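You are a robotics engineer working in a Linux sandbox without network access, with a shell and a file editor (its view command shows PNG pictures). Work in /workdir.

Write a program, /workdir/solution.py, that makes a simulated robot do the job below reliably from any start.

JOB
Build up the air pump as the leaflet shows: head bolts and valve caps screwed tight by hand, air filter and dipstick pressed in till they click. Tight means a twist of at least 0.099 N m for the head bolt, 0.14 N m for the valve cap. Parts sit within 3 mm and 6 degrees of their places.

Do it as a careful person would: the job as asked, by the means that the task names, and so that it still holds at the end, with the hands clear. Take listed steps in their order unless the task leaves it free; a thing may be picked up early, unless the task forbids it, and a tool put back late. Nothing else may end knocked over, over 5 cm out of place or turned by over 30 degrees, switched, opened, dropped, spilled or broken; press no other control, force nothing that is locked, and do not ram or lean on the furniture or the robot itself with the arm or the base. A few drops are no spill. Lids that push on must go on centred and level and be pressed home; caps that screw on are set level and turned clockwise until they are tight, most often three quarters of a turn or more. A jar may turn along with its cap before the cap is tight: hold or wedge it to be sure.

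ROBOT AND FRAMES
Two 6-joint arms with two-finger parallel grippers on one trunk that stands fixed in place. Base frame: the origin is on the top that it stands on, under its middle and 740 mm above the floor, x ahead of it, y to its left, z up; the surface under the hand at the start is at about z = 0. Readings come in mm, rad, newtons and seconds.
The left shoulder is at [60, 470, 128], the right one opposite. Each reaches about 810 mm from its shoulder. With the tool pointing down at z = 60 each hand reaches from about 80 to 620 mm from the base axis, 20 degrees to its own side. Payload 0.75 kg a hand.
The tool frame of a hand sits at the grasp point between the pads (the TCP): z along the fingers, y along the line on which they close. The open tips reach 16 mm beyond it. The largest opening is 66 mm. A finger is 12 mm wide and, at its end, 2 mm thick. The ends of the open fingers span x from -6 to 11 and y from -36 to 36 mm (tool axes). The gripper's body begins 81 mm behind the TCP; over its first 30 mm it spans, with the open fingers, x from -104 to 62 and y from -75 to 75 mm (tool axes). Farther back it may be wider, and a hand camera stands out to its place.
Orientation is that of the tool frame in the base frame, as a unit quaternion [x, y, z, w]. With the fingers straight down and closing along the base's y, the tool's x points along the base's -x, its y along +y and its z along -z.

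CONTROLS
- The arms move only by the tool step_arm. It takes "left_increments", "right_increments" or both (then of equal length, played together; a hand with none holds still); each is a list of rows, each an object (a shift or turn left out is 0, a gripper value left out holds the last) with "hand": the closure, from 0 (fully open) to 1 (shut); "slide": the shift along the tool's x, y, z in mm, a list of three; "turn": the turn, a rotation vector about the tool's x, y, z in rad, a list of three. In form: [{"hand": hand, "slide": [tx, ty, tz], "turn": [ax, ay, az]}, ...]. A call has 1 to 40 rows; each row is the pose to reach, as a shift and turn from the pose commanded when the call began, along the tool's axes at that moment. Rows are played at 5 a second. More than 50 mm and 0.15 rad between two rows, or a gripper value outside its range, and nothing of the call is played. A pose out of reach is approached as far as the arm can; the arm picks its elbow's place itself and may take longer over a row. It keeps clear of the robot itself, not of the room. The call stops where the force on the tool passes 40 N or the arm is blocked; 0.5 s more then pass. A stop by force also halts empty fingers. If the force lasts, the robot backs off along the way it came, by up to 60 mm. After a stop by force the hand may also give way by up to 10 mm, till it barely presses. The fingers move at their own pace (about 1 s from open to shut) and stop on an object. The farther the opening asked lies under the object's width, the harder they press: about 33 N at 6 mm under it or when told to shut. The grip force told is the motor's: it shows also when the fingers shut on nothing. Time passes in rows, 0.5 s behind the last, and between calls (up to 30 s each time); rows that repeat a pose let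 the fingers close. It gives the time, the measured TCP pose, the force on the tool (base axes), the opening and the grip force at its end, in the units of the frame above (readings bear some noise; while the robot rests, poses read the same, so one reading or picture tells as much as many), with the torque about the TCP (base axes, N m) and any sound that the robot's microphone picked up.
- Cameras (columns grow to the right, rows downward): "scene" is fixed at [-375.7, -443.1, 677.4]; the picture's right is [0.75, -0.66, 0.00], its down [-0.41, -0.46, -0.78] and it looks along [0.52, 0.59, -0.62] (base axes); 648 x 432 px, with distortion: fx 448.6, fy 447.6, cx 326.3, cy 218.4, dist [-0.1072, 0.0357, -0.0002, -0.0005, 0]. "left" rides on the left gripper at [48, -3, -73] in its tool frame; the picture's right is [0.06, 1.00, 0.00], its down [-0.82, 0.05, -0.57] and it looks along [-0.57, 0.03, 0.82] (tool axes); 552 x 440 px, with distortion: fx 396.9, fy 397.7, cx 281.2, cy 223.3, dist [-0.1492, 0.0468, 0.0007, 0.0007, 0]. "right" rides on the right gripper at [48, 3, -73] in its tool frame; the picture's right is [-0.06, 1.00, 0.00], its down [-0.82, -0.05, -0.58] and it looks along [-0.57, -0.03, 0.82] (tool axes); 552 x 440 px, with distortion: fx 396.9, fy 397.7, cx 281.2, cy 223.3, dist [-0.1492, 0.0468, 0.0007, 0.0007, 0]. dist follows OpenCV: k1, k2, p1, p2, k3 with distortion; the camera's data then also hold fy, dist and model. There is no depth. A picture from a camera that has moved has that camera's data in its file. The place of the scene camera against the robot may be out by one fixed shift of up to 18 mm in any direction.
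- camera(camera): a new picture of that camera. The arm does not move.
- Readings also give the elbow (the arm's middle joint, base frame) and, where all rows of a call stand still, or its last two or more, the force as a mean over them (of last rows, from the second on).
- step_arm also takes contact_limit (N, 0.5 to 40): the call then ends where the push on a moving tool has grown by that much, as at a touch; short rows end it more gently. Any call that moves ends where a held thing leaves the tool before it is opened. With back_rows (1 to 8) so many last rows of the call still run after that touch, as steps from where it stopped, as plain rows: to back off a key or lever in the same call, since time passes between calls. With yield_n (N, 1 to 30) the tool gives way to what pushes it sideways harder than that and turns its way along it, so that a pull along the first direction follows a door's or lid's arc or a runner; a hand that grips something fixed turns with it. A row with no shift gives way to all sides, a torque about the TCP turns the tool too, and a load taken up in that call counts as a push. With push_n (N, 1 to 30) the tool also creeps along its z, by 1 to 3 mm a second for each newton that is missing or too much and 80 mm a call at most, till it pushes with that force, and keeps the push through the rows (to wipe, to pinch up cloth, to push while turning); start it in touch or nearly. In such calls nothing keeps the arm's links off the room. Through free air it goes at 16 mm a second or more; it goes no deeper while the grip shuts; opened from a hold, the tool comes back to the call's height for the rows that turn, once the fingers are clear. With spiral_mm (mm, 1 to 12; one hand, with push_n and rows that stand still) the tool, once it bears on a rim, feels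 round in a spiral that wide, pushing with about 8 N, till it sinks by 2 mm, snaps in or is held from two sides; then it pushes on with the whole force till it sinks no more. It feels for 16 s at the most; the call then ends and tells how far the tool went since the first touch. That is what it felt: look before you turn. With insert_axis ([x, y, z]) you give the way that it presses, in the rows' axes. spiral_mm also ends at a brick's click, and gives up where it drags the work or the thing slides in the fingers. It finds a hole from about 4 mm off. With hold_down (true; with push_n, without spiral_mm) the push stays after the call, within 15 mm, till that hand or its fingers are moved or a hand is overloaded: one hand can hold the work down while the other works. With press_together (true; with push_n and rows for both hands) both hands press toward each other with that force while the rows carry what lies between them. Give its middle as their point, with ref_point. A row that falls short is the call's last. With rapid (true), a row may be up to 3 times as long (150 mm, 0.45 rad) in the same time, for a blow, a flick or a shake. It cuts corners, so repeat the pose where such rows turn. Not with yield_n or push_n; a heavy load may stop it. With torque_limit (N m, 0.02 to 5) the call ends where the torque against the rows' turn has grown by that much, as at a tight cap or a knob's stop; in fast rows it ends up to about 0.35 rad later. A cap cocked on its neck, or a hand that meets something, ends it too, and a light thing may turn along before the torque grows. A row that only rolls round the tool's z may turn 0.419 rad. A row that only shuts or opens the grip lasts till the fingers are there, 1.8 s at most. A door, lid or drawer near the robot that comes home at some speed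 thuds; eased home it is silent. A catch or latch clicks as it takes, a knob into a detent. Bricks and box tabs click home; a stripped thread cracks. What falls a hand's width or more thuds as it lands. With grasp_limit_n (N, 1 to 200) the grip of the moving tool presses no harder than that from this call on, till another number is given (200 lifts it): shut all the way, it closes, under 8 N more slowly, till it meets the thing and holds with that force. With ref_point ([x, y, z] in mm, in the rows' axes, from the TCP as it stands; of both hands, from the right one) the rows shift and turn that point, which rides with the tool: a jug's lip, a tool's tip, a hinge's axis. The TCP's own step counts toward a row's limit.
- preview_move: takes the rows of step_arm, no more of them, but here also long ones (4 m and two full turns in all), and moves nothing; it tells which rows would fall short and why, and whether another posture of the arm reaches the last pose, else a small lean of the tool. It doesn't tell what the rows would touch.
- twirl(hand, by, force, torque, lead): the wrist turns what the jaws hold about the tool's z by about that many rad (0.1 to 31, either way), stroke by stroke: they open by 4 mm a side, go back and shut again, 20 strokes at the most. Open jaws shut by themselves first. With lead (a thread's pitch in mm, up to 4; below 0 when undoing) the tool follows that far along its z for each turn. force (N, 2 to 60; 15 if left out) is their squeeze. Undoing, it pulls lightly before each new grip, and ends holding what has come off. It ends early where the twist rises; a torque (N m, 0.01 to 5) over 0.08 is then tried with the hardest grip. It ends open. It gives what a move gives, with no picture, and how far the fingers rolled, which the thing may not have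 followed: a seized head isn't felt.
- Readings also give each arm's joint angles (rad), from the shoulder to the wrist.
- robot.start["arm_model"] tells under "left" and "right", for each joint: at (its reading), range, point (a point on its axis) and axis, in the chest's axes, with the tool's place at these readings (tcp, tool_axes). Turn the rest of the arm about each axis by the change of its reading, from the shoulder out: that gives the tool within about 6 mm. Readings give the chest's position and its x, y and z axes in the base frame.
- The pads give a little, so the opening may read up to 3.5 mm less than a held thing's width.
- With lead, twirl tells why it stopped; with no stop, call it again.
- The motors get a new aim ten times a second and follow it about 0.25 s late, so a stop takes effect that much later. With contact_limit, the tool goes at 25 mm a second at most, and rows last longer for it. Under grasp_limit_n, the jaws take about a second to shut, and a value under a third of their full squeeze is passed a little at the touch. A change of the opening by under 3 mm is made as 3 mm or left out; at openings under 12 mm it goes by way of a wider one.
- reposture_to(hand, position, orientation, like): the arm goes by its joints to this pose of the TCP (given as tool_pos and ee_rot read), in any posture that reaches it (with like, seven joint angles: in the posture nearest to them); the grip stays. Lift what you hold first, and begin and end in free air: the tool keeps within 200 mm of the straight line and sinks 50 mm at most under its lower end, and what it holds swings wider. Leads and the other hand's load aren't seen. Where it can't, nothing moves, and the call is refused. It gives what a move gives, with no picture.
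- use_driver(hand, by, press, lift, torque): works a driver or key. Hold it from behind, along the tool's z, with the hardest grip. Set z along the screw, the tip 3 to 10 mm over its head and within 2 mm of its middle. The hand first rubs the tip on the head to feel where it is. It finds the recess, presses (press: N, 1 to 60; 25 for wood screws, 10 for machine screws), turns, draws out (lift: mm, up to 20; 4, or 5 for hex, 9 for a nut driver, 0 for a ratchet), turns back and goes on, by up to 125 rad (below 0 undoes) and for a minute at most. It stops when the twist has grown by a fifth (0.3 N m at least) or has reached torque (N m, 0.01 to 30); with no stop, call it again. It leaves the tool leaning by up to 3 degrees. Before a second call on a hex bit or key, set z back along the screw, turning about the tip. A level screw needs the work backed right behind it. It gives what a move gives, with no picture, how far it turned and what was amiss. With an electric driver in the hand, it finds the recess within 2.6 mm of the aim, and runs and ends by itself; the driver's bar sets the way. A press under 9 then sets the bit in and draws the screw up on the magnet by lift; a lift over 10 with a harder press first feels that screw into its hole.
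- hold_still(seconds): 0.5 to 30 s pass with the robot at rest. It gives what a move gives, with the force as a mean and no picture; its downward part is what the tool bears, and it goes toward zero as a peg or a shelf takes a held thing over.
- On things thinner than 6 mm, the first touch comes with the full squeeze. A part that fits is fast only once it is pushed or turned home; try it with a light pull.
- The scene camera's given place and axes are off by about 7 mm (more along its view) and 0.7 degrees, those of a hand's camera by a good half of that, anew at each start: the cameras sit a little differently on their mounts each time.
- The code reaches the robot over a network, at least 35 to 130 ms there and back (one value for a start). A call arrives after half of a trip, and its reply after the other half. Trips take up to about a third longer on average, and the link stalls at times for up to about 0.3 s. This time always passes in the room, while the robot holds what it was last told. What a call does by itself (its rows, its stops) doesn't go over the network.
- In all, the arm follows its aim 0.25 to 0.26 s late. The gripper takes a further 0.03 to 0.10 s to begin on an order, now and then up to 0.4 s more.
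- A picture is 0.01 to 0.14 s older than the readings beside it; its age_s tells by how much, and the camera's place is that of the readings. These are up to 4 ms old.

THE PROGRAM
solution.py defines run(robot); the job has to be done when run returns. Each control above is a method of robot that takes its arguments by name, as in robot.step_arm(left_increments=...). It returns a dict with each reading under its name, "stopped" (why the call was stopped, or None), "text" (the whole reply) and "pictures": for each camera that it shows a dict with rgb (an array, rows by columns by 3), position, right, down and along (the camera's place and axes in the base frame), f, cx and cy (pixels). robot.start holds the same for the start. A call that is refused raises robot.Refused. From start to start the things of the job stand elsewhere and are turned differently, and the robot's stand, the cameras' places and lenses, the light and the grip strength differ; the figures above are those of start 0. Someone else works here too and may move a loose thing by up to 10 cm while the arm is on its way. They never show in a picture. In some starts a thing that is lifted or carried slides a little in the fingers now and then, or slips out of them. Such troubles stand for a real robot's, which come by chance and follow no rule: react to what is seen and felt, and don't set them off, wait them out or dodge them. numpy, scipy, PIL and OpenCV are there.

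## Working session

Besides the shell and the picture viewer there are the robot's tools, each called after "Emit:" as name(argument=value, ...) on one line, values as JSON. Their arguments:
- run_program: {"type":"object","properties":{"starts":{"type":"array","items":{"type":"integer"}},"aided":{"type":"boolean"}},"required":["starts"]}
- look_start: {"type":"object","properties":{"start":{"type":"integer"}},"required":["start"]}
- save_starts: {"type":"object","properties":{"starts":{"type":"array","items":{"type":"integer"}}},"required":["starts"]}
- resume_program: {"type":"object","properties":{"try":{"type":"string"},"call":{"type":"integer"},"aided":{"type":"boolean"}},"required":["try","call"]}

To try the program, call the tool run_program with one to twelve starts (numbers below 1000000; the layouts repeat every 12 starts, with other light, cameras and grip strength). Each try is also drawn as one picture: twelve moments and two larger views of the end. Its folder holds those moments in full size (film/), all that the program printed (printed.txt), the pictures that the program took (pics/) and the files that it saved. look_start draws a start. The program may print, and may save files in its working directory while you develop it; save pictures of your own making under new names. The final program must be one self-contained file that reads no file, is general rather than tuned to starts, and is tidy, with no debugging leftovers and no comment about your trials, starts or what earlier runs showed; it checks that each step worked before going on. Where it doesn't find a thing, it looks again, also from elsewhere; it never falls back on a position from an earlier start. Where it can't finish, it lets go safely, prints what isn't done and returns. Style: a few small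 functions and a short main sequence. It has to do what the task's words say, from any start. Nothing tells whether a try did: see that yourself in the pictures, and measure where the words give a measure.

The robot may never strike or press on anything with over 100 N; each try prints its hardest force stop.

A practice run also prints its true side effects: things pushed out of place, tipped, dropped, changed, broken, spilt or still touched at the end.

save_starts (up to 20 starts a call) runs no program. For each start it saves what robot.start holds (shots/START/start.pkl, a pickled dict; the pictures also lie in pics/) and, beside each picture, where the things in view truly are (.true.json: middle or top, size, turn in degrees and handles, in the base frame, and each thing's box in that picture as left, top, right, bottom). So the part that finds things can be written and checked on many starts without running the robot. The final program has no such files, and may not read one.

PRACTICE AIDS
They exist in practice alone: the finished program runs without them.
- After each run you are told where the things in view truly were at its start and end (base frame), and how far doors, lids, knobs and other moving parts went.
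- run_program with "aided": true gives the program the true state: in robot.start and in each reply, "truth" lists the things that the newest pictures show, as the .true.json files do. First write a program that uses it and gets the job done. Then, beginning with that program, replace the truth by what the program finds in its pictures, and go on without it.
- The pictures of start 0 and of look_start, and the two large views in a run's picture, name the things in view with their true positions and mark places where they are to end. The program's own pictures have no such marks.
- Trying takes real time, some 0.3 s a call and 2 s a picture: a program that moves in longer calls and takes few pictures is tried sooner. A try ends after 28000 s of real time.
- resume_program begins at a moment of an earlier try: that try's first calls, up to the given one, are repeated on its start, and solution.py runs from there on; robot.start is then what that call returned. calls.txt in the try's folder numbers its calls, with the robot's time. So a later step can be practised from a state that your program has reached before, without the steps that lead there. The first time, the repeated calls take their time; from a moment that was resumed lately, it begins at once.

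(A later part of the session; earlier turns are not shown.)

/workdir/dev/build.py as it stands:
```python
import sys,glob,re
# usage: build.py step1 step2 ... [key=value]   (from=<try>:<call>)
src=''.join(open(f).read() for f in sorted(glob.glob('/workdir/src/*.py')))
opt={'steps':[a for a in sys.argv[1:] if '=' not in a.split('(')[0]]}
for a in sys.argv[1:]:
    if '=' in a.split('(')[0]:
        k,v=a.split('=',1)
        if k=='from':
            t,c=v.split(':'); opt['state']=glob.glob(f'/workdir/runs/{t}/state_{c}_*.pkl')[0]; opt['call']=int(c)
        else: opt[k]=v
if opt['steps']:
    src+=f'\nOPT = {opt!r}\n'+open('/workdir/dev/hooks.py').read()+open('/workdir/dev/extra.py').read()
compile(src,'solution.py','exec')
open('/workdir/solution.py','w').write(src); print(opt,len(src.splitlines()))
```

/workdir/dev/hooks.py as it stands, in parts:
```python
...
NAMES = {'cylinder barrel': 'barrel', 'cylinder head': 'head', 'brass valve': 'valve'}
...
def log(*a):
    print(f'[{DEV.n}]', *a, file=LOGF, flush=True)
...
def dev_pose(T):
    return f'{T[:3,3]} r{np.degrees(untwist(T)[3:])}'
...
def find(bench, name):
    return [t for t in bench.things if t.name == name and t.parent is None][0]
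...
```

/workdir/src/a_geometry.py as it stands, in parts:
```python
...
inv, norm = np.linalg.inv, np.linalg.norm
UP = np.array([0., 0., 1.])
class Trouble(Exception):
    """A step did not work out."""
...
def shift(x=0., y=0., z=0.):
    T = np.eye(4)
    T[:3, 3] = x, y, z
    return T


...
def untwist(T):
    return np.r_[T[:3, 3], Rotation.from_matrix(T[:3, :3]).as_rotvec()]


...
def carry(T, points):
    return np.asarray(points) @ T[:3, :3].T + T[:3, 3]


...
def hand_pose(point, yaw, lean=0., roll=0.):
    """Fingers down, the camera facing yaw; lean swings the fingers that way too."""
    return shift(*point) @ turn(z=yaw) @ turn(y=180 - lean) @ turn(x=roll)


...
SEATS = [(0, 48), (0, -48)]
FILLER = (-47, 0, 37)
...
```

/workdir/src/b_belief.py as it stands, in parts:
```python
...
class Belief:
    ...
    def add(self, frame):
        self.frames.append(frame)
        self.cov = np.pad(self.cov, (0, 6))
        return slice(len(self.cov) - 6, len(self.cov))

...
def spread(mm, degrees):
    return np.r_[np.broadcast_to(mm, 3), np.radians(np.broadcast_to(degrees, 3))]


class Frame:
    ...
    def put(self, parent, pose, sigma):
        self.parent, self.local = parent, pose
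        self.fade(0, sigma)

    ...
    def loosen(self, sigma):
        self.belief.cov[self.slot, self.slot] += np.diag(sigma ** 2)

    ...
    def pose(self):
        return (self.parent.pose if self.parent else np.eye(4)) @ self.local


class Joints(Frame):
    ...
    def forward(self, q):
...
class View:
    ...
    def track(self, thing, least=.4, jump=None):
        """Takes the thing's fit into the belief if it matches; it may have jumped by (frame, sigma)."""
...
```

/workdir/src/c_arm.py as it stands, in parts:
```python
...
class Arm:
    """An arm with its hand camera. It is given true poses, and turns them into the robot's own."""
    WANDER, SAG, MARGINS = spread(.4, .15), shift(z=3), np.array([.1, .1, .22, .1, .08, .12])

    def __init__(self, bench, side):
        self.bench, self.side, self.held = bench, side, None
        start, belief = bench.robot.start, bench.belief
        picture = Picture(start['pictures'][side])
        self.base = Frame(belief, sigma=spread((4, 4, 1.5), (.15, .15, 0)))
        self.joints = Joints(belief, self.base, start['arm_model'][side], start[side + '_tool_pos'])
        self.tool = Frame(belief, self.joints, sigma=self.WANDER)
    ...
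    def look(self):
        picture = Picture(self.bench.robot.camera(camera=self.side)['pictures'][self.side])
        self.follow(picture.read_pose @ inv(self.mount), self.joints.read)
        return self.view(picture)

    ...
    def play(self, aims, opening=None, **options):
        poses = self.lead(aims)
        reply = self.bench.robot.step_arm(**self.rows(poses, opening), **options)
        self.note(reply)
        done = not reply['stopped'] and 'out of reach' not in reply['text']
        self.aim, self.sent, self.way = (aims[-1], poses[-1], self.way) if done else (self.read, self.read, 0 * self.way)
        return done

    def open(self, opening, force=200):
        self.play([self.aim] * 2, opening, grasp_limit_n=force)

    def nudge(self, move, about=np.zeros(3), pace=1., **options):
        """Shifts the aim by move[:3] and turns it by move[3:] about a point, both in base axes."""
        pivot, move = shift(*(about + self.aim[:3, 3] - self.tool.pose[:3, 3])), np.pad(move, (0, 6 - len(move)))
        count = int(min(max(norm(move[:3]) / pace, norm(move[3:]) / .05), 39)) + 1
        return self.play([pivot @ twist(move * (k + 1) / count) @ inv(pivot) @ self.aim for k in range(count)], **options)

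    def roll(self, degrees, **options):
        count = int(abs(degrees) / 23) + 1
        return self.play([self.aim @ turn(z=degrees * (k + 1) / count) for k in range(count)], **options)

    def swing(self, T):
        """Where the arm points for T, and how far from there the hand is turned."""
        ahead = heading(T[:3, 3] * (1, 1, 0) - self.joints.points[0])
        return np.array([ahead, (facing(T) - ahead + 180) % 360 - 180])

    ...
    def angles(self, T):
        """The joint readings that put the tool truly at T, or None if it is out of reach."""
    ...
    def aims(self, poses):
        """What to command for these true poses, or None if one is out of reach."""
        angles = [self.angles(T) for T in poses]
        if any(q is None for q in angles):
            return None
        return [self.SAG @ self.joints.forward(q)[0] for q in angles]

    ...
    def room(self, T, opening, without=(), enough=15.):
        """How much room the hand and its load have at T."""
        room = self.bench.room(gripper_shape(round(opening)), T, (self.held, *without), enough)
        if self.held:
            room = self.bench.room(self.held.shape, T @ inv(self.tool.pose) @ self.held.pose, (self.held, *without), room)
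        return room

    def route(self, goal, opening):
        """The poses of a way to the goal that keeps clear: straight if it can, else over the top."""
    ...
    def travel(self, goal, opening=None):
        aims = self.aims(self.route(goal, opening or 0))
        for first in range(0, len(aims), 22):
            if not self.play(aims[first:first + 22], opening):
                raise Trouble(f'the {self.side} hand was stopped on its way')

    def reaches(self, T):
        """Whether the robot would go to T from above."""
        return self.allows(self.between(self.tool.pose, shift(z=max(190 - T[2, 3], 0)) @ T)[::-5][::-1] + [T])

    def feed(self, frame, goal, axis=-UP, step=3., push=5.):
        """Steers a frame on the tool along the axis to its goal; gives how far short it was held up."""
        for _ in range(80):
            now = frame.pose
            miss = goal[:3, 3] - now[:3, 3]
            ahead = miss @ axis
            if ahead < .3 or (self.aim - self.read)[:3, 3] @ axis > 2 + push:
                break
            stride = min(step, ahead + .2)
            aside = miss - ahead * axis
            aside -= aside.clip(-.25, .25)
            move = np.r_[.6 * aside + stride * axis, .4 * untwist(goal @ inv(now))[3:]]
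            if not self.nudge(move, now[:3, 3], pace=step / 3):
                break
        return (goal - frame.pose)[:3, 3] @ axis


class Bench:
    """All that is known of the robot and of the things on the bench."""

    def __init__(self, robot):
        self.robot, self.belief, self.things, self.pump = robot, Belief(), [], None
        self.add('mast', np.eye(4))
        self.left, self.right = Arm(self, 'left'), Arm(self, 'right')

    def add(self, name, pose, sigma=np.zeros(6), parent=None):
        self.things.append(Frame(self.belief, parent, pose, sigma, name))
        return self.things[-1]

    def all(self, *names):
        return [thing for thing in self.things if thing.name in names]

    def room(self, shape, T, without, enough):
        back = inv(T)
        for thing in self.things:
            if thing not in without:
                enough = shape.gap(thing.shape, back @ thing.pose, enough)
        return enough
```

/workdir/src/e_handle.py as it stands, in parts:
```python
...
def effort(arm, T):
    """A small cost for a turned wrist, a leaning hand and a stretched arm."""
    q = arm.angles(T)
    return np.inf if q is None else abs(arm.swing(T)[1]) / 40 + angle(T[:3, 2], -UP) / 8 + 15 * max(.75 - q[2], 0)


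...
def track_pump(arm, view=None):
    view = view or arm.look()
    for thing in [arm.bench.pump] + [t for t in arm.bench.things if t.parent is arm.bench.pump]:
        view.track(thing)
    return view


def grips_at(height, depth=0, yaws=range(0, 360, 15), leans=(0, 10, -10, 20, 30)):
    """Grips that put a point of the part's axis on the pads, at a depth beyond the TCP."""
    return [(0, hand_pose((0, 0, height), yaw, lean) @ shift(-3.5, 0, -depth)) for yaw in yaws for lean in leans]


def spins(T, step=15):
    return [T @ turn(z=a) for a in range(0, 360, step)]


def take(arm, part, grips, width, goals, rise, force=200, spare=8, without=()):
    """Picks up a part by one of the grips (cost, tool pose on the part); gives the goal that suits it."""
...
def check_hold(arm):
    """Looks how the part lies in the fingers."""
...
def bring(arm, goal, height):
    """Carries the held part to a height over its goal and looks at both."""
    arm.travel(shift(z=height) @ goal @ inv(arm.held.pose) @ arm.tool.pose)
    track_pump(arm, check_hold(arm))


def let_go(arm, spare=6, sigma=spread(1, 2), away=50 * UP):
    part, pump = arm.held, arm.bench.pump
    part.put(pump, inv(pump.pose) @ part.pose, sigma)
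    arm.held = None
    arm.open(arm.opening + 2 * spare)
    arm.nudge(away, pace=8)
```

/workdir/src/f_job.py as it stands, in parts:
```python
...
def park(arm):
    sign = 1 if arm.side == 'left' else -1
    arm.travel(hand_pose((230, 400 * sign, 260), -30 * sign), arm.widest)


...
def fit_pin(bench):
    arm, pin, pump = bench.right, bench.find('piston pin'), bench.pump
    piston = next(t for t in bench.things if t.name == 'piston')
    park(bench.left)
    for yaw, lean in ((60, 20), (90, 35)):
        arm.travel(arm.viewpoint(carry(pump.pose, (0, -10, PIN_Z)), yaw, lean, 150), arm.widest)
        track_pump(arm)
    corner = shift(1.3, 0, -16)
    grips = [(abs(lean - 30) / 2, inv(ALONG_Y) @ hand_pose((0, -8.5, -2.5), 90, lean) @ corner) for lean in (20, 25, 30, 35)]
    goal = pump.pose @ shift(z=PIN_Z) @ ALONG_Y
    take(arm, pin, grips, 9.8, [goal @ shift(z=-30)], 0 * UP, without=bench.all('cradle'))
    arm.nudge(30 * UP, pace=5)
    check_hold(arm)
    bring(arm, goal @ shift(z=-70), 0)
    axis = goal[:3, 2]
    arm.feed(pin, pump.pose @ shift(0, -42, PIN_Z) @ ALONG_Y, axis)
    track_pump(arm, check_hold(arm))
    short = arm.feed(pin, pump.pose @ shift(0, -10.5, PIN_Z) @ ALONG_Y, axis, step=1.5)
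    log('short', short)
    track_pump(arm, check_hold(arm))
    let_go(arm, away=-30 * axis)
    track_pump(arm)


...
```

```bash
cd /workdir; cut -c1-170 runs/022_start0/log.txt | grep -v 'track head bolt\|track crank' | sed -n 1,75p
```

```text
[880] === step drop_in(bench,'valve',SEATS[0],10.5,200)
[882] l 22 tcp [ 66.80 339.36 258.05] z [-0.20 -0.67] yaw -25.7 lag [ 5.85 -2.23  2.33] F [-0.30  0.40 -2.50] w 65.5 0.2
[883] l 3 tcp [ 69.69 351.09 260.25] z [-0.40 -0.76] yaw -29.5 lag [ 6.41 -0.89  2.81] F [ 0.00 -0.90 -1.80] w 65.5 0.1
[889] r 18 tcp [-124.30 -222.84   79.35] z [0.99 9.83] yaw 89.6 lag [-4.09  1.64  2.44] F [ 0.00 -3.20 -0.40] w 65.9 0.0
[890]   track valve 0.78 moved [ 0.89 -0.32  0.08] at [-127.44 -222.59    0.05] r[-0.01  0.00 -0.13]
[892] r 3 tcp [-123.77 -221.81   50.79] z [ 1.05 10.09] yaw 89.8 lag [-3.78  0.25  1.00] F [-0.70  1.30  1.80] w 65.9 0.2
[893]   track valve 0.83 moved [-0.05 -0.22 -0.07] at [-127.46 -222.73    0.04] r[-0.01  0.00 -0.13]
[894] r 2 tcp [-123.52 -222.27   49.96] z [0.89 9.94] yaw 90.0 lag [-3.98  0.85  1.90] F [-0.60  0.30  2.50] w 27.0 0.0
[895] r 4 tcp [-123.96 -221.55   47.47] z [ 0.85 10.01] yaw 89.7 lag [-5.69  0.44  1.40] F [ 1.00 -0.10  2.70] w 27.0 0.0
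[896] r 4 tcp [-125.82 -221.43   44.49] z [ 0.70 10.01] yaw 89.6 lag [-5.74  0.34  1.40] F [0.60 0.70 2.00] w 27.0 0.1
[897] r 4 tcp [-127.42 -221.25   41.85] z [ 0.29 10.11] yaw 90.1 lag [-4.87  0.24  1.10] F [0.10 1.30 1.80] w 27.0 0.0
[898] r 4 tcp [-128.13 -220.59   38.17] z [ 0.09 10.04] yaw 90.0 lag [-4.07 -0.38  1.80] F [0.00 0.60 2.00] w 27.0 0.0
[899] r 4 tcp [-127.58 -221.47   35.76] z [ 0.12 10.04] yaw 89.8 lag [-4.32  0.11  1.20] F [0.70 0.10 1.90] w 27.0 0.0
[900] r 4 tcp [-127.60 -221.04   33.07] z [ 0.06 10.13] yaw 89.9 lag [-4.22 -0.29  0.90] F [ 0.40 -0.60  3.10] w 27.0 0.0
[901] r 4 tcp [-127.60 -222.22   29.21] z [0.16 9.72] yaw 89.8 lag [-4.22  0.76  1.70] F [-0.50  0.30  2.50] w 27.0 0.0
[902] r 4 tcp [-127.70 -221.38   26.13] z [0.10 9.81] yaw 89.7 lag [-4.02  0.22  1.80] F [0.50 0.30 2.30] w 27.0 0.0
[903] r 3 tcp [-127.56 -221.77   24.12] z [0.12 9.81] yaw 89.7 lag [-4.12  0.62  1.43] F [0.00 0.70 3.00] w 27.0 0.1
[904]   track valve 0.82 moved [-0.21  0.15  0.09] at [-127.55 -222.66    0.05] r[-0.01  0.01 -0.13]
[905] r 2 tcp [-127.51 -222.10   23.87] z [-0.14  9.76] yaw 90.1 lag [-4.02  0.92  1.63] F [-0.10  1.10  7.10] w 13.3 33.0
[906] r 6 valve [-127.02 -222.85   23.48] z [-0.09 -0.05] yaw -0.1 lag [-5.02  0.92  3.23] F [ 0.50  0.60 -3.40] w 13.1 33.2
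[907]   track valve 0.81 moved [0.13 1.02 0.09] at [ 3.59 -0.15 23.46] r[ 122.65 -122.33  -10.10]
[911] r 22 valve [ -4.37  24.03 161.39] z [-1.12  0.63] yaw 0.3 lag [-0.78  0.11  4.98] F [-1.80 -8.20 -3.30] w 13.1 32.9
[912] r 2 valve [  1.37  47.21 163.66] z [-0.73  0.80] yaw 0.3 lag [-1.25 -0.34  5.24] F [-1.70 -8.40 -2.10] w 13.1 32.7
[913]   track valve 0.70 moved [-0.03 -0.05  0.09] at [ 3.63 -0.12 23.37] r[ 122.69 -122.24   -9.92]
[913]   track head 0.75 moved [ 0.70 -0.21 -0.03] at [ -0.11  -0.82 108.09] r[-0.06 -0.20 -0.04]
[914] r 4 valve [  0.38  47.63 158.30] z [-0.57  0.65] yaw -0.0 lag [-0.91 -0.33  7.75] F [ 2.10 10.80  2.20] w 13.1 33.5
[915] r 4 valve [  0.48  48.04 156.41] z [-0.56  0.65] yaw -0.1 lag [-1.08 -0.93  6.65] F [ 1.50 12.00  2.80] w 13.1 33.3
[916] r 4 valve [ -0.20  48.01 152.81] z [-0.32  0.08] yaw -0.0 lag [-0.62 -1.08  7.35] F [ 2.00 12.10  2.70] w 13.1 33.3
[917] r 4 valve [  0.00  47.14 150.01] z [-0.31  0.08] yaw -0.1 lag [-0.80 -0.52  7.15] F [ 2.10 12.70  3.00] w 13.1 32.3
[918] r 4 valve [  0.01  47.06 147.11] z [-0.30  0.08] yaw -0.1 lag [-0.79 -0.43  7.05] F [ 2.00 13.20  2.40] w 13.1 33.1
[919] r 4 valve [  0.05  47.66 146.23] z [-0.38 -0.16] yaw -0.1 lag [-0.78 -0.93  4.95] F [ 1.40 10.00  2.80] w 13.1 33.0
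[920] r 4 valve [  0.11  46.90 141.31] z [-0.29  0.08] yaw -0.2 lag [-0.85 -0.32  6.85] F [ 1.70 11.80  2.80] w 13.1 33.0
[921] r 3 valve [  0.29  46.36 138.33] z [-0.21 -0.01] yaw -0.2 lag [-1.04  0.31  7.39] F [1.70 6.60 0.00] w 13.1 33.1
[922]   track head 0.78 moved [ 0.34 -0.16 -0.08] at [ -0.10  -0.82 108.09] r[-0.06 -0.22 -0.04]
[923] r 4 valve [ -0.17  47.08 138.92] z [-0.21  0.01] yaw -0.2 lag [-0.93  0.74  4.49] F [-0.20 -0.10 -1.90] w 13.1 33.0
[924] r 4 valve [ -0.03  48.11 137.42] z [-0.29 -0.07] yaw -0.2 lag [-1.03 -0.26  3.99] F [1.20 9.00 1.90] w 13.1 33.0
[925] r 4 valve [  0.04  47.78 134.68] z [-0.13 -0.23] yaw -0.2 lag [-1.12 -0.24  4.79] F [ 2.90 12.60  3.20] w 13.3 32.8
[926] r 4 valve [ -0.12  47.71 135.04] z [ 0.06 -0.33] yaw 0.3 lag [-1.04 -0.29  2.49] F [ 0.00  1.70 -2.50] w 13.1 33.0
[927] r 4 valve [  0.11  48.67 131.17] z [ 0.06 -0.49] yaw 0.2 lag [-1.29 -1.28  4.39] F [ 1.50 11.80  2.40] w 13.1 33.3
[928] r 2 valve [  0.07  48.67 131.15] z [-0.09 -0.49] yaw 0.2 lag [-1.24 -1.93  3.57] F [ 2.10 12.60  0.10] w 13.1 32.6
[929] r 2 valve [ -0.10  47.75 132.11] z [-0.16 -0.24] yaw 0.1 lag [-1.06 -1.77  1.78] F [ 0.50  7.90 -1.50] w 13.1 33.0
[930] r 3 valve [ -0.10  47.65 132.21] z [-0.16 -0.24] yaw 0.1 lag [-1.07 -1.81 -0.07] F [1.20 9.90 1.20] w 13.1 32.8
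[931] r 3 valve [  0.14  47.98 130.01] z [-0.23 -0.32] yaw -0.1 lag [-1.28 -2.18  0.28] F [ 2.00 12.40  7.40] w 13.5 32.6
[931] short -0.542430520150333
[932]   track valve 0.78 moved [-0.01  0.27  0.92] at [ 3.20 -0.11 22.51] r[ 125.35 -124.87   -4.66]
[933] r 2 tcp [  0.64  46.75 152.81] z [0.53 9.35] yaw 90.0 lag [-1.98 -1.28  1.08] F [0.60 4.60 2.60] w 21.5 0.4
[933] Traceback (most recent call last):
  File "solution.py", line 1084, in run
    eval(step + ('(bench)' if '(' not in step else ''))
    ~~~~^^^^^^^^^^^^^^^^^^^^^^^^^^^^^^^^^^^^^^^^^^^^^^^
  File "<string>", line 1, in <module>
  File "solution.py", line 1103, in drop_in
    let_go(arm, 4, spread((.3, .3, 5), 1))
    ~~~~~~^^^^^^^^^^^^^^^^^^^^^^^^^^^^^^^^
  File "solution.py", line 865, in let_go
    arm.nudge(away, pace=8)
    ~~~~~~~~~^^^^^^^^^^^^^^
  File "solution.py", line 639, in nudge
    return self.play([pivot @ twist(move * (k + 1) / count) @ inv(pivot) @ self.aim for k in range(count)], **options)
           ~~~~~~~~~^^^^^^^^^^^^^^^^^^^^^^^^^^^^^^^^^^^^^^^^^^^^^^^^^^^^^^^^^^^^^^^^^^^^^^^^^^^^^^^^^^^^^^^^^^^^^^^^^^
  File "solution.py", line 996, in play
    flush_look(); q0 = s.joints.read; done = _play(s, aims, opening, **o); rep = DEV.rep
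                                             ~~~~~^^^^^^^^^^^^^^^^^^^^^^^
  File "solution.py", line 625, in play
    poses = self.lead(aims)
  File "solution.py", line 618, in lead
    raise Trouble(f'the {self.side} arm is at the end of its reach')
<run_path>.Trouble: the right arm is at the end of its reach
```

```bash
cd /workdir; python - <<'E'
s=open('src/c_arm.py').read()
s=s.replace("WANDER, SAG, MARGINS = spread(.4, .15), shift(z=3), np.array","WANDER, MARGINS = spread(.4, .15), np.array")
s=s.replace("return [self.SAG @ self.joints.forward(q)[0] for q in angles]","return [self.joints.forward(q)[0] for q in angles]")
s=s.replace("""                raise Trouble(f'the {self.side} arm is at the end of its reach')
""","""                raise Trouble(f'the {self.side} arm is at the end of its reach')
""")
s=s.replace('''    def open(self''','''    def settle(self):
        """Takes the pose reached as the one aimed at, which cancels sag and drift."""
        self.aim, self.sent = self.read, self.read @ inv(self.aim) @ self.sent

    def open(self''')
s=s.replace("""        aims = self.aims(self.route(goal, opening or 0))
""","""        self.settle()
        aims = self.aims(self.route(goal, opening or 0))
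""")
a=s.index("    def feed("); b=s.index("class Bench")
s=s[:a]+'''    def feed(self, frame, goal, axis=-UP, step=3., push=7., slow=0.):
        """Steers a frame on the tool along the axis to its goal; gives how far short it was held up."""
        self.settle()
        for _ in range(80):
            now = frame.pose
            miss = goal[:3, 3] - now[:3, 3]
            ahead = miss @ axis
            aside = miss - ahead * axis
            if ahead < .3 or (self.aim - self.read)[:3, 3] @ axis > push:
                break
            stride = min(np.clip((ahead - slow) / 2.5, step, 10), ahead + .2)
            move = np.r_[.6 * (aside - aside.clip(-.25, .25)) + stride * axis, .4 * untwist(goal @ inv(now))[3:]]
            if not self.nudge(move, now[:3, 3], pace=max(stride, step) / 2.5):
                break
        return (goal - frame.pose)[:3, 3] @ axis

    def back_off(self, distance, axis=UP):
        """Moves along the axis by the distance, or as far as the arm reaches."""
        while distance > 10 and self.angles(shift(*distance * axis) @ self.tool.pose) is None:
            distance -= 5
        self.nudge(distance * axis, pace=6)


'''+s[b:]
open('src/c_arm.py','w').write(s)
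s=open('src/e_handle.py').read()
s=s.replace("15 * max(.75 - q[2], 0)","20 * max(.95 - q[2], 0)")
a=s.index("def let_go")
s=s[:a]+'''def let_go(arm, spare=6, sigma=spread(1, 2), away=UP):
    part, pump = arm.held, arm.bench.pump
    part.put(pump, inv(pump.pose) @ part.pose, sigma)
    arm.held = None
    arm.play([arm.read])
    arm.open(arm.opening + 2 * spare)
    arm.back_off(35, away)
'''
open('src/e_handle.py','w').write(s)
s=open('src/f_job.py').read()
s=s.replace("away=-30 * axis","away=-axis")
open('src/f_job.py','w').write(s)
E
cat > dev/extra.py <<'E'
def tell(name):
    log('TRUTH', [(o['centre'], o['yaw'], o.get('tilt'), o['foot_top_z']) for o in DEV.newtruth if NAMES.get(o['name'], o['name']) == name and norm(np.array(o['centre'][:2]) - DEV.bench.pump.pose[:2, 3]) < 65])
def drop_in(bench, name, seat, height, force, rest):
    arm, pump, head = bench.right, bench.pump, bench.all('head')[0]
    part = bench.find(name)
    mouth = take(arm, part, grips_at(height, 13), 15, spins(head.pose @ shift(*seat, 28)), 35 * UP, force, 6, [head])
    arm.back_off(25)
    check_hold(arm)
    bring(arm, mouth, 25)
    arm.feed(part, shift(z=3) @ mouth)
    track_pump(arm)
    log('short', arm.feed(part, shift(z=5.5 - height) @ mouth, step=2))
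    check_hold(arm)
    let_go(arm, 4)
    part.put(pump, inv(pump.pose) @ shift(z=rest) @ mouth, spread(.5, 1))
    track_pump(arm); tell(name)
def cap_on(bench, seat):
    arm, pump, head = bench.right, bench.pump, bench.all('head')[0]
    part = bench.find('valve cap')
    mouth = take(arm, part, grips_at(16, 12), 30, spins(head.pose @ shift(*seat, 24)), 45 * UP, 200, 4)
    arm.back_off(25)
    check_hold(arm)
    bring(arm, mouth, 35)
    arm.feed(part, shift(z=13) @ mouth)
    track_pump(arm)
    log('short', arm.feed(part, shift(z=-5) @ mouth, step=1.5, slow=30))
    check_hold(arm); tell('valve cap')
    let_go(arm, 4)
    track_pump(arm); tell('valve cap')
def small(bench):
    park(bench.left)
    for seat in SEATS: drop_in(bench, 'valve', seat, 10.5, 200, -23)
    for seat in SEATS: drop_in(bench, 'valve spring', seat, 11.5, 10, -9)
def screw(bench, part, top, depth, width, pitch, torque):
    arm = bench.left
    park(bench.right)
    ahead = arm.swing(part.pose)[0]
    over = lambda height: hand_pose(carry(part.pose, (0, 0, top + 16 - depth + height)), ahead + 155)
    arm.travel(over(25), width + 10)
    track_pump(arm)
    for stroke in range(6):
        arm.feed(arm.tool, over(0), step=4)
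        arm.open(0, 12)
        arm.nudge(-4 * UP, pace=2)
        free = arm.roll(310, torque_limit=.08)
        if not free:
            arm.open(0)
            for _ in range(20):
                arm.roll(1.2); log('moment', arm.moment)
                if arm.moment[2] > torque:
                    break
        tight = arm.moment[2] > torque
        arm.play([arm.read])
        arm.open(width + 8)
        if not tight:
            arm.roll(np.degrees(arm.joints.read[5]) - 157)
        part.loosen(spread((.2, .2, 1.5), (.5, .5, 0)))
        arm.look().track(part); tell(part.name)
        if tight:
            break
    arm.back_off(35)
def caps(bench):
    for seat in SEATS: cap_on(bench, seat)
def screw_caps(bench):
    for cap in bench.all('valve cap'): screw(bench, cap, 22, 9, 30, 1.5, .27)
E
python dev/build.py small caps screw_caps from=019_start0:880
```

```text
{'steps': ['small', 'caps', 'screw_caps'], 'state': '/workdir/runs/019_start0/state_880_screw_bolt.pkl', 'call': 880} 1165
```

Emit:
resume_program(try="019_start0", call=880, aided=true)

```text
start 0: the program ran to its end; ended at 1666 s after 384 calls; force stops 0; side effects: none; picture: runs/023_start0/film.png
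truly, at the start (base frame, mm): piston middle [0.0, 104.0, 17.0], turned -96.0 degrees; piston pin middle [25.0, -100.0, 21.0], turned 1.0 degrees; cylinder barrel middle [24.0, 270.0, 28.0], turned -77.0 degrees; cylinder head middle [148.0, 226.0, 14.0], turned -98.0 degrees; brass valve middle [27.0, -173.0, 7.0], turned -67.0 degrees; valve spring middle [75.0, -56.0, 8.0], turned -68.0 degrees; brass valve middle [103.0, -141.0, 7.0], turned -115.0 degrees; valve spring middle [48.0, -248.0, 8.0], turned -115.0 degrees; head bolt middle [210.0, -131.0, 57.0], turned -90.0 degrees; head bolt middle [210.0, -167.0, 57.0], turned -90.0 degrees; head bolt middle [210.0, -203.0, 57.0], turned -90.0 degrees; head bolt middle [210.0, -239.0, 57.0], turned -90.0 degrees; valve cap middle [244.0, -33.0, 11.0], turned -55.0 degrees; valve cap middle [120.0, -198.0, 11.0], turned -68.0 degrees; air filter middle [220.0, 336.0, 50.0], turned -90.0 degrees; dipstick middle [220.0, 274.0, 26.0], turned -90.0 degrees
truly, at the end (base frame, mm): cylinder barrel middle [155.0, 49.0, 86.0], turned -90.0 degrees; cylinder head middle [155.0, 49.0, 122.0], turned -90.0 degrees; head bolt middle [177.0, 71.0, 98.0], turned -74.0 degrees; head bolt middle [133.0, 71.0, 98.0], turned 47.0 degrees; head bolt middle [177.0, 27.0, 98.0], turned -73.0 degrees; head bolt middle [161.0, -228.0, 5.0], turned 2.0 degrees; valve cap middle [155.0, 97.0, 140.0], turned -29.0 degrees; valve cap middle [155.0, 1.0, 140.0], turned -63.0 degrees; air filter middle [220.0, 336.0, 50.0], turned -90.0 degrees; dipstick middle [220.0, 274.0, 26.0], turned -90.0 degrees; crankcase middle [147.0, 50.0, 46.0], turned -90.0 degrees; leaflet middle [430.0, 133.0, 133.0], turned -85.0 degrees; wood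 block middle [542.0, -428.0, 20.0], turned -87.0 degrees; grease tin middle [545.0, -300.0, 30.0], turned -85.0 degrees
checkpoint small 1068
checkpoint caps 1160
checkpoint screw_caps 1264
```

```bash
cd /workdir; grep 'TRUTH\|short\|TEXT\|===\|moment\|Trouble' runs/023_start0/log.txt | cut -c1-200
```

```text
[880] === step small
[923] short 1.7344365599823277
[928] TRUTH [([156.0, 97.0, 120.0], -77.0, 0, [113.0, 127.0])]
[968] short 0.7644544654571916
[973] TRUTH [([156.0, 97.0, 120.0], -77.0, 0, [113.0, 127.0]), ([156.0, 1.0, 120.0], -109.0, 0, [113.0, 127.0])]
[1014] short 2.0346760563564885
[1019] TRUTH [([156.0, 97.0, 135.0], -71.0, 0, [127.0, 142.0])]
[1063] short 0.6262117805665355
[1068] TRUTH [([156.0, 97.0, 135.0], -71.0, 0, [127.0, 142.0]), ([156.0, 1.0, 135.0], -114.0, 0, [127.0, 142.0])]
[1068] === checkpoint small 337s cpu 25
[1068] === step caps
[1108] short 8.089999727962521
[1109] TRUTH [([156.0, 97.0, 144.0], -21.0, 0, [133.0, 156.0])]
[1113] TRUTH [([155.0, 97.0, 145.0], -21.0, 0, [134.0, 156.0])]
[1155] short 9.357006634278292
[1156] TRUTH [([155.0, 97.0, 145.0], -21.0, 0, [134.0, 156.0]), ([155.0, 1.0, 145.0], -53.0, 0, [133.0, 156.0])]
[1160] TRUTH [([155.0, 97.0, 145.0], -21.0, 0, [134.0, 156.0]), ([155.0, 1.0, 145.0], -52.0, 0, [134.0, 156.0])]
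[1160] === checkpoint caps 490s cpu 39
[1160] === step screw_caps
[1177] TRUTH [([155.0, 97.0, 143.0], 27.0, 0, [132.0, 154.0]), ([155.0, 1.0, 145.0], -52.0, 0, [134.0, 156.0])]
[1184] TRUTH [([155.0, 97.0, 142.0], 79.0, 0, [131.0, 153.0]), ([155.0, 1.0, 145.0], -52.0, 0, [134.0, 156.0])]
[1191] TRUTH [([155.0, 97.0, 141.0], 132.0, 0, [130.0, 152.0]), ([155.0, 1.0, 145.0], -52.0, 0, [134.0, 156.0])]
[1194] TEXT step_arm {'torque_limit': 0.08} left joints allow a turn about the tool's z of: [2.793, -3.142] | stopped in row 10 (left hand): the torque grew by the amount asked; the commanded pose is 
[1196] moment [-0.13 -0.23  0.07]
[1197] moment [-0.18 -0.22  0.11]
[1198] moment [-0.16 -0.21  0.11]
[1199] moment [-0.10 -0.21  0.12]
[1200] moment [-0.13 -0.23  0.13]
[1201] moment [-0.11 -0.25  0.17]
[1202] moment [-0.14 -0.22  0.17]
[1203] moment [-0.19 -0.21  0.15]
[1204] moment [0.02 0.01 0.16]
[1205] moment [0.15 0.08 0.23]
[1206] moment [-0.08 -0.05  0.22]
[1207] moment [0.12 0.13 0.27]
[1208] moment [0.17 0.09 0.30]
[1211] TRUTH [([155.0, 97.0, 140.0], -29.0, 0, [129.0, 151.0]), ([155.0, 1.0, 145.0], -52.0, 0, [134.0, 156.0])]
[1229] TRUTH [([155.0, 97.0, 140.0], -29.0, 0, [129.0, 151.0]), ([155.0, 1.0, 143.0], -1.0, 0, [132.0, 154.0])]
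[1236] TRUTH [([155.0, 97.0, 140.0], -29.0, 0, [129.0, 151.0]), ([155.0, 1.0, 142.0], 53.0, 0, [131.0, 153.0])]
[1243] TRUTH [([155.0, 97.0, 140.0], -29.0, 0, [129.0, 151.0]), ([155.0, 1.0, 141.0], 104.0, 0, [130.0, 152.0])]
[1246] TEXT step_arm {'torque_limit': 0.08} left joints allow a turn about the tool's z of: [2.793, -3.142] | stopped in row 9 (left hand): the torque grew by the amount asked; the commanded pose is n
[1248] moment [0.02 0.15 0.00]
[1249] moment [0.07 0.18 0.16]
[1250] moment [-0.18  0.02  0.15]
[1251] moment [-0.15 -0.05  0.17]
[1252] moment [0.06 0.10 0.21]
[1253] moment [-0.18 -0.04  0.20]
[1254] moment [0.10 0.11 0.22]
[1255] moment [-0.12 -0.07  0.19]
[1256] moment [0.09 0.10 0.22]
[1257] moment [-0.15 -0.05  0.27]
[1258] moment [0.14 0.09 0.26]
[1259] moment [-0.17 -0.06  0.26]
[1260] moment [0.11 0.10 0.29]
[1263] TRUTH [([155.0, 97.0, 140.0], -29.0, 0, [129.0, 151.0]), ([155.0, 1.0, 140.0], -63.0, 0, [129.0, 151.0])]
[1264] === checkpoint screw_caps 946s cpu 44
```

```bash
cd /workdir; cp dev/extra.py dev/extra_small.py; cat > dev/extra.py <<'E'
def tell(name):
    log('TRUTH', [(o['centre'], o['yaw'], o.get('tilt'), o['foot_top_z']) for o in DEV.newtruth if NAMES.get(o['name'], o['name']) == name])
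def phantom(bench):
    for seat in SEATS: bench.add('valve cap', shift(*seat, 129), parent=bench.pump)
def press(arm, part, goal):
    arm.settle()
    for k in range(16):
        arm.nudge(np.r_[.6 * (goal - part.pose)[:2, 3], -3], pace=1)
        if 'click' in arm.text or arm.force[2] > 33: break
    log('pressed', arm.text[-60:])
def fit_filter(bench):
    arm, pump, head = bench.left, bench.pump, bench.all('head')[0]
    part = bench.find('air filter')
    mouth = take(arm, part, grips_at(50, 4), 43, spins(head.pose @ shift(z=20)), 35 * UP, 200, 6)
    arm.feed(arm.tool, shift(z=25) @ arm.tool.pose, UP, step=4, push=15)
    check_hold(arm)
    bring(arm, mouth, 35)
    arm.feed(part, shift(z=3) @ mouth)
    track_pump(arm)
    log('short', arm.feed(part, shift(z=-20) @ mouth, step=2, slow=30))
    check_hold(arm); tell(part.name)
    press(arm, part, mouth)
    check_hold(arm); tell(part.name)
    let_go(arm)
    track_pump(arm); tell(part.name)
def fit_dipstick(bench):
    arm, pump = bench.left, bench.pump
    part = bench.find('dipstick')
    goal = take(arm, part, grips_at(36, 11, leans=(15, 20, 25, 30, 35, 40, 45)), 20, spins(pump.pose @ shift(*FILLER) @ shift(z=-27.7), 10), 45 * UP, 200, 4)
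    log('goal', dev_pose(inv(pump.pose) @ goal @ inv(part.pose) @ arm.tool.pose), arm.room(goal @ inv(part.pose) @ arm.tool.pose, 28))
    arm.feed(arm.tool, shift(z=30) @ arm.tool.pose, UP, step=4, push=15)
    check_hold(arm)
    bring(arm, goal, 45)
    arm.feed(part, shift(z=31) @ goal)
    track_pump(arm)
    log('short', arm.feed(part, shift(z=-3) @ goal, step=2, slow=30))
    check_hold(arm); tell(part.name)
    press(arm, part, goal)
    check_hold(arm); tell(part.name)
    let_go(arm, 4)
    track_pump(arm); tell(part.name)
E
python dev/build.py phantom fit_filter fit_dipstick from=019_start0:880
```

```text
{'steps': ['phantom', 'fit_filter', 'fit_dipstick'], 'state': '/workdir/runs/019_start0/state_880_screw_bolt.pkl', 'call': 880} 1141
```

Emit:
resume_program(try="019_start0", call=880, aided=true)

```text
start 0: the program ran to its end; ended at 1362 s after 124 calls; force stops 0; side effects: none; picture: runs/024_start0/film.png
truly, at the start (base frame, mm): piston middle [0.0, 104.0, 17.0], turned -96.0 degrees; piston pin middle [25.0, -100.0, 21.0], turned 1.0 degrees; cylinder barrel middle [24.0, 270.0, 28.0], turned -77.0 degrees; cylinder head middle [148.0, 226.0, 14.0], turned -98.0 degrees; brass valve middle [27.0, -173.0, 7.0], turned -67.0 degrees; valve spring middle [75.0, -56.0, 8.0], turned -68.0 degrees; brass valve middle [103.0, -141.0, 7.0], turned -115.0 degrees; valve spring middle [48.0, -248.0, 8.0], turned -115.0 degrees; head bolt middle [210.0, -131.0, 57.0], turned -90.0 degrees; head bolt middle [210.0, -167.0, 57.0], turned -90.0 degrees; head bolt middle [210.0, -203.0, 57.0], turned -90.0 degrees; head bolt middle [210.0, -239.0, 57.0], turned -90.0 degrees; valve cap middle [244.0, -33.0, 11.0], turned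 -55.0 degrees; valve cap middle [120.0, -198.0, 11.0], turned -68.0 degrees; air filter middle [220.0, 336.0, 50.0], turned -90.0 degrees; dipstick middle [220.0, 274.0, 26.0], turned -90.0 degrees
truly, at the end (base frame, mm): cylinder barrel middle [156.0, 49.0, 86.0], turned -90.0 degrees; cylinder head middle [156.0, 49.0, 122.0], turned -90.0 degrees; brass valve middle [27.0, -173.0, 7.0], turned -67.0 degrees; valve spring middle [75.0, -56.0, 8.0], turned -68.0 degrees; brass valve middle [103.0, -141.0, 7.0], turned -115.0 degrees; valve spring middle [48.0, -248.0, 8.0], turned -115.0 degrees; head bolt middle [178.0, 71.0, 98.0], turned -74.0 degrees; head bolt middle [134.0, 71.0, 98.0], turned 47.0 degrees; head bolt middle [178.0, 27.0, 98.0], turned -73.0 degrees; head bolt middle [161.0, -228.0, 5.0], turned 2.0 degrees; valve cap middle [244.0, -33.0, 11.0], turned -55.0 degrees; valve cap middle [119.0, -198.0, 11.0], turned -68.0 degrees; air filter middle [156.0, 49.0, 148.0], turned -119.0 degrees; dipstick middle [109.0, 49.0, 34.0], turned -50.0 degrees; crankcase middle [148.0, 50.0, 46.0], turned -90.0 degrees; leaflet middle [430.0, 133.0, 133.0], turned -85.0 degrees
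checkpoint phantom 880
checkpoint fit_filter 941
checkpoint fit_dipstick 1004
```

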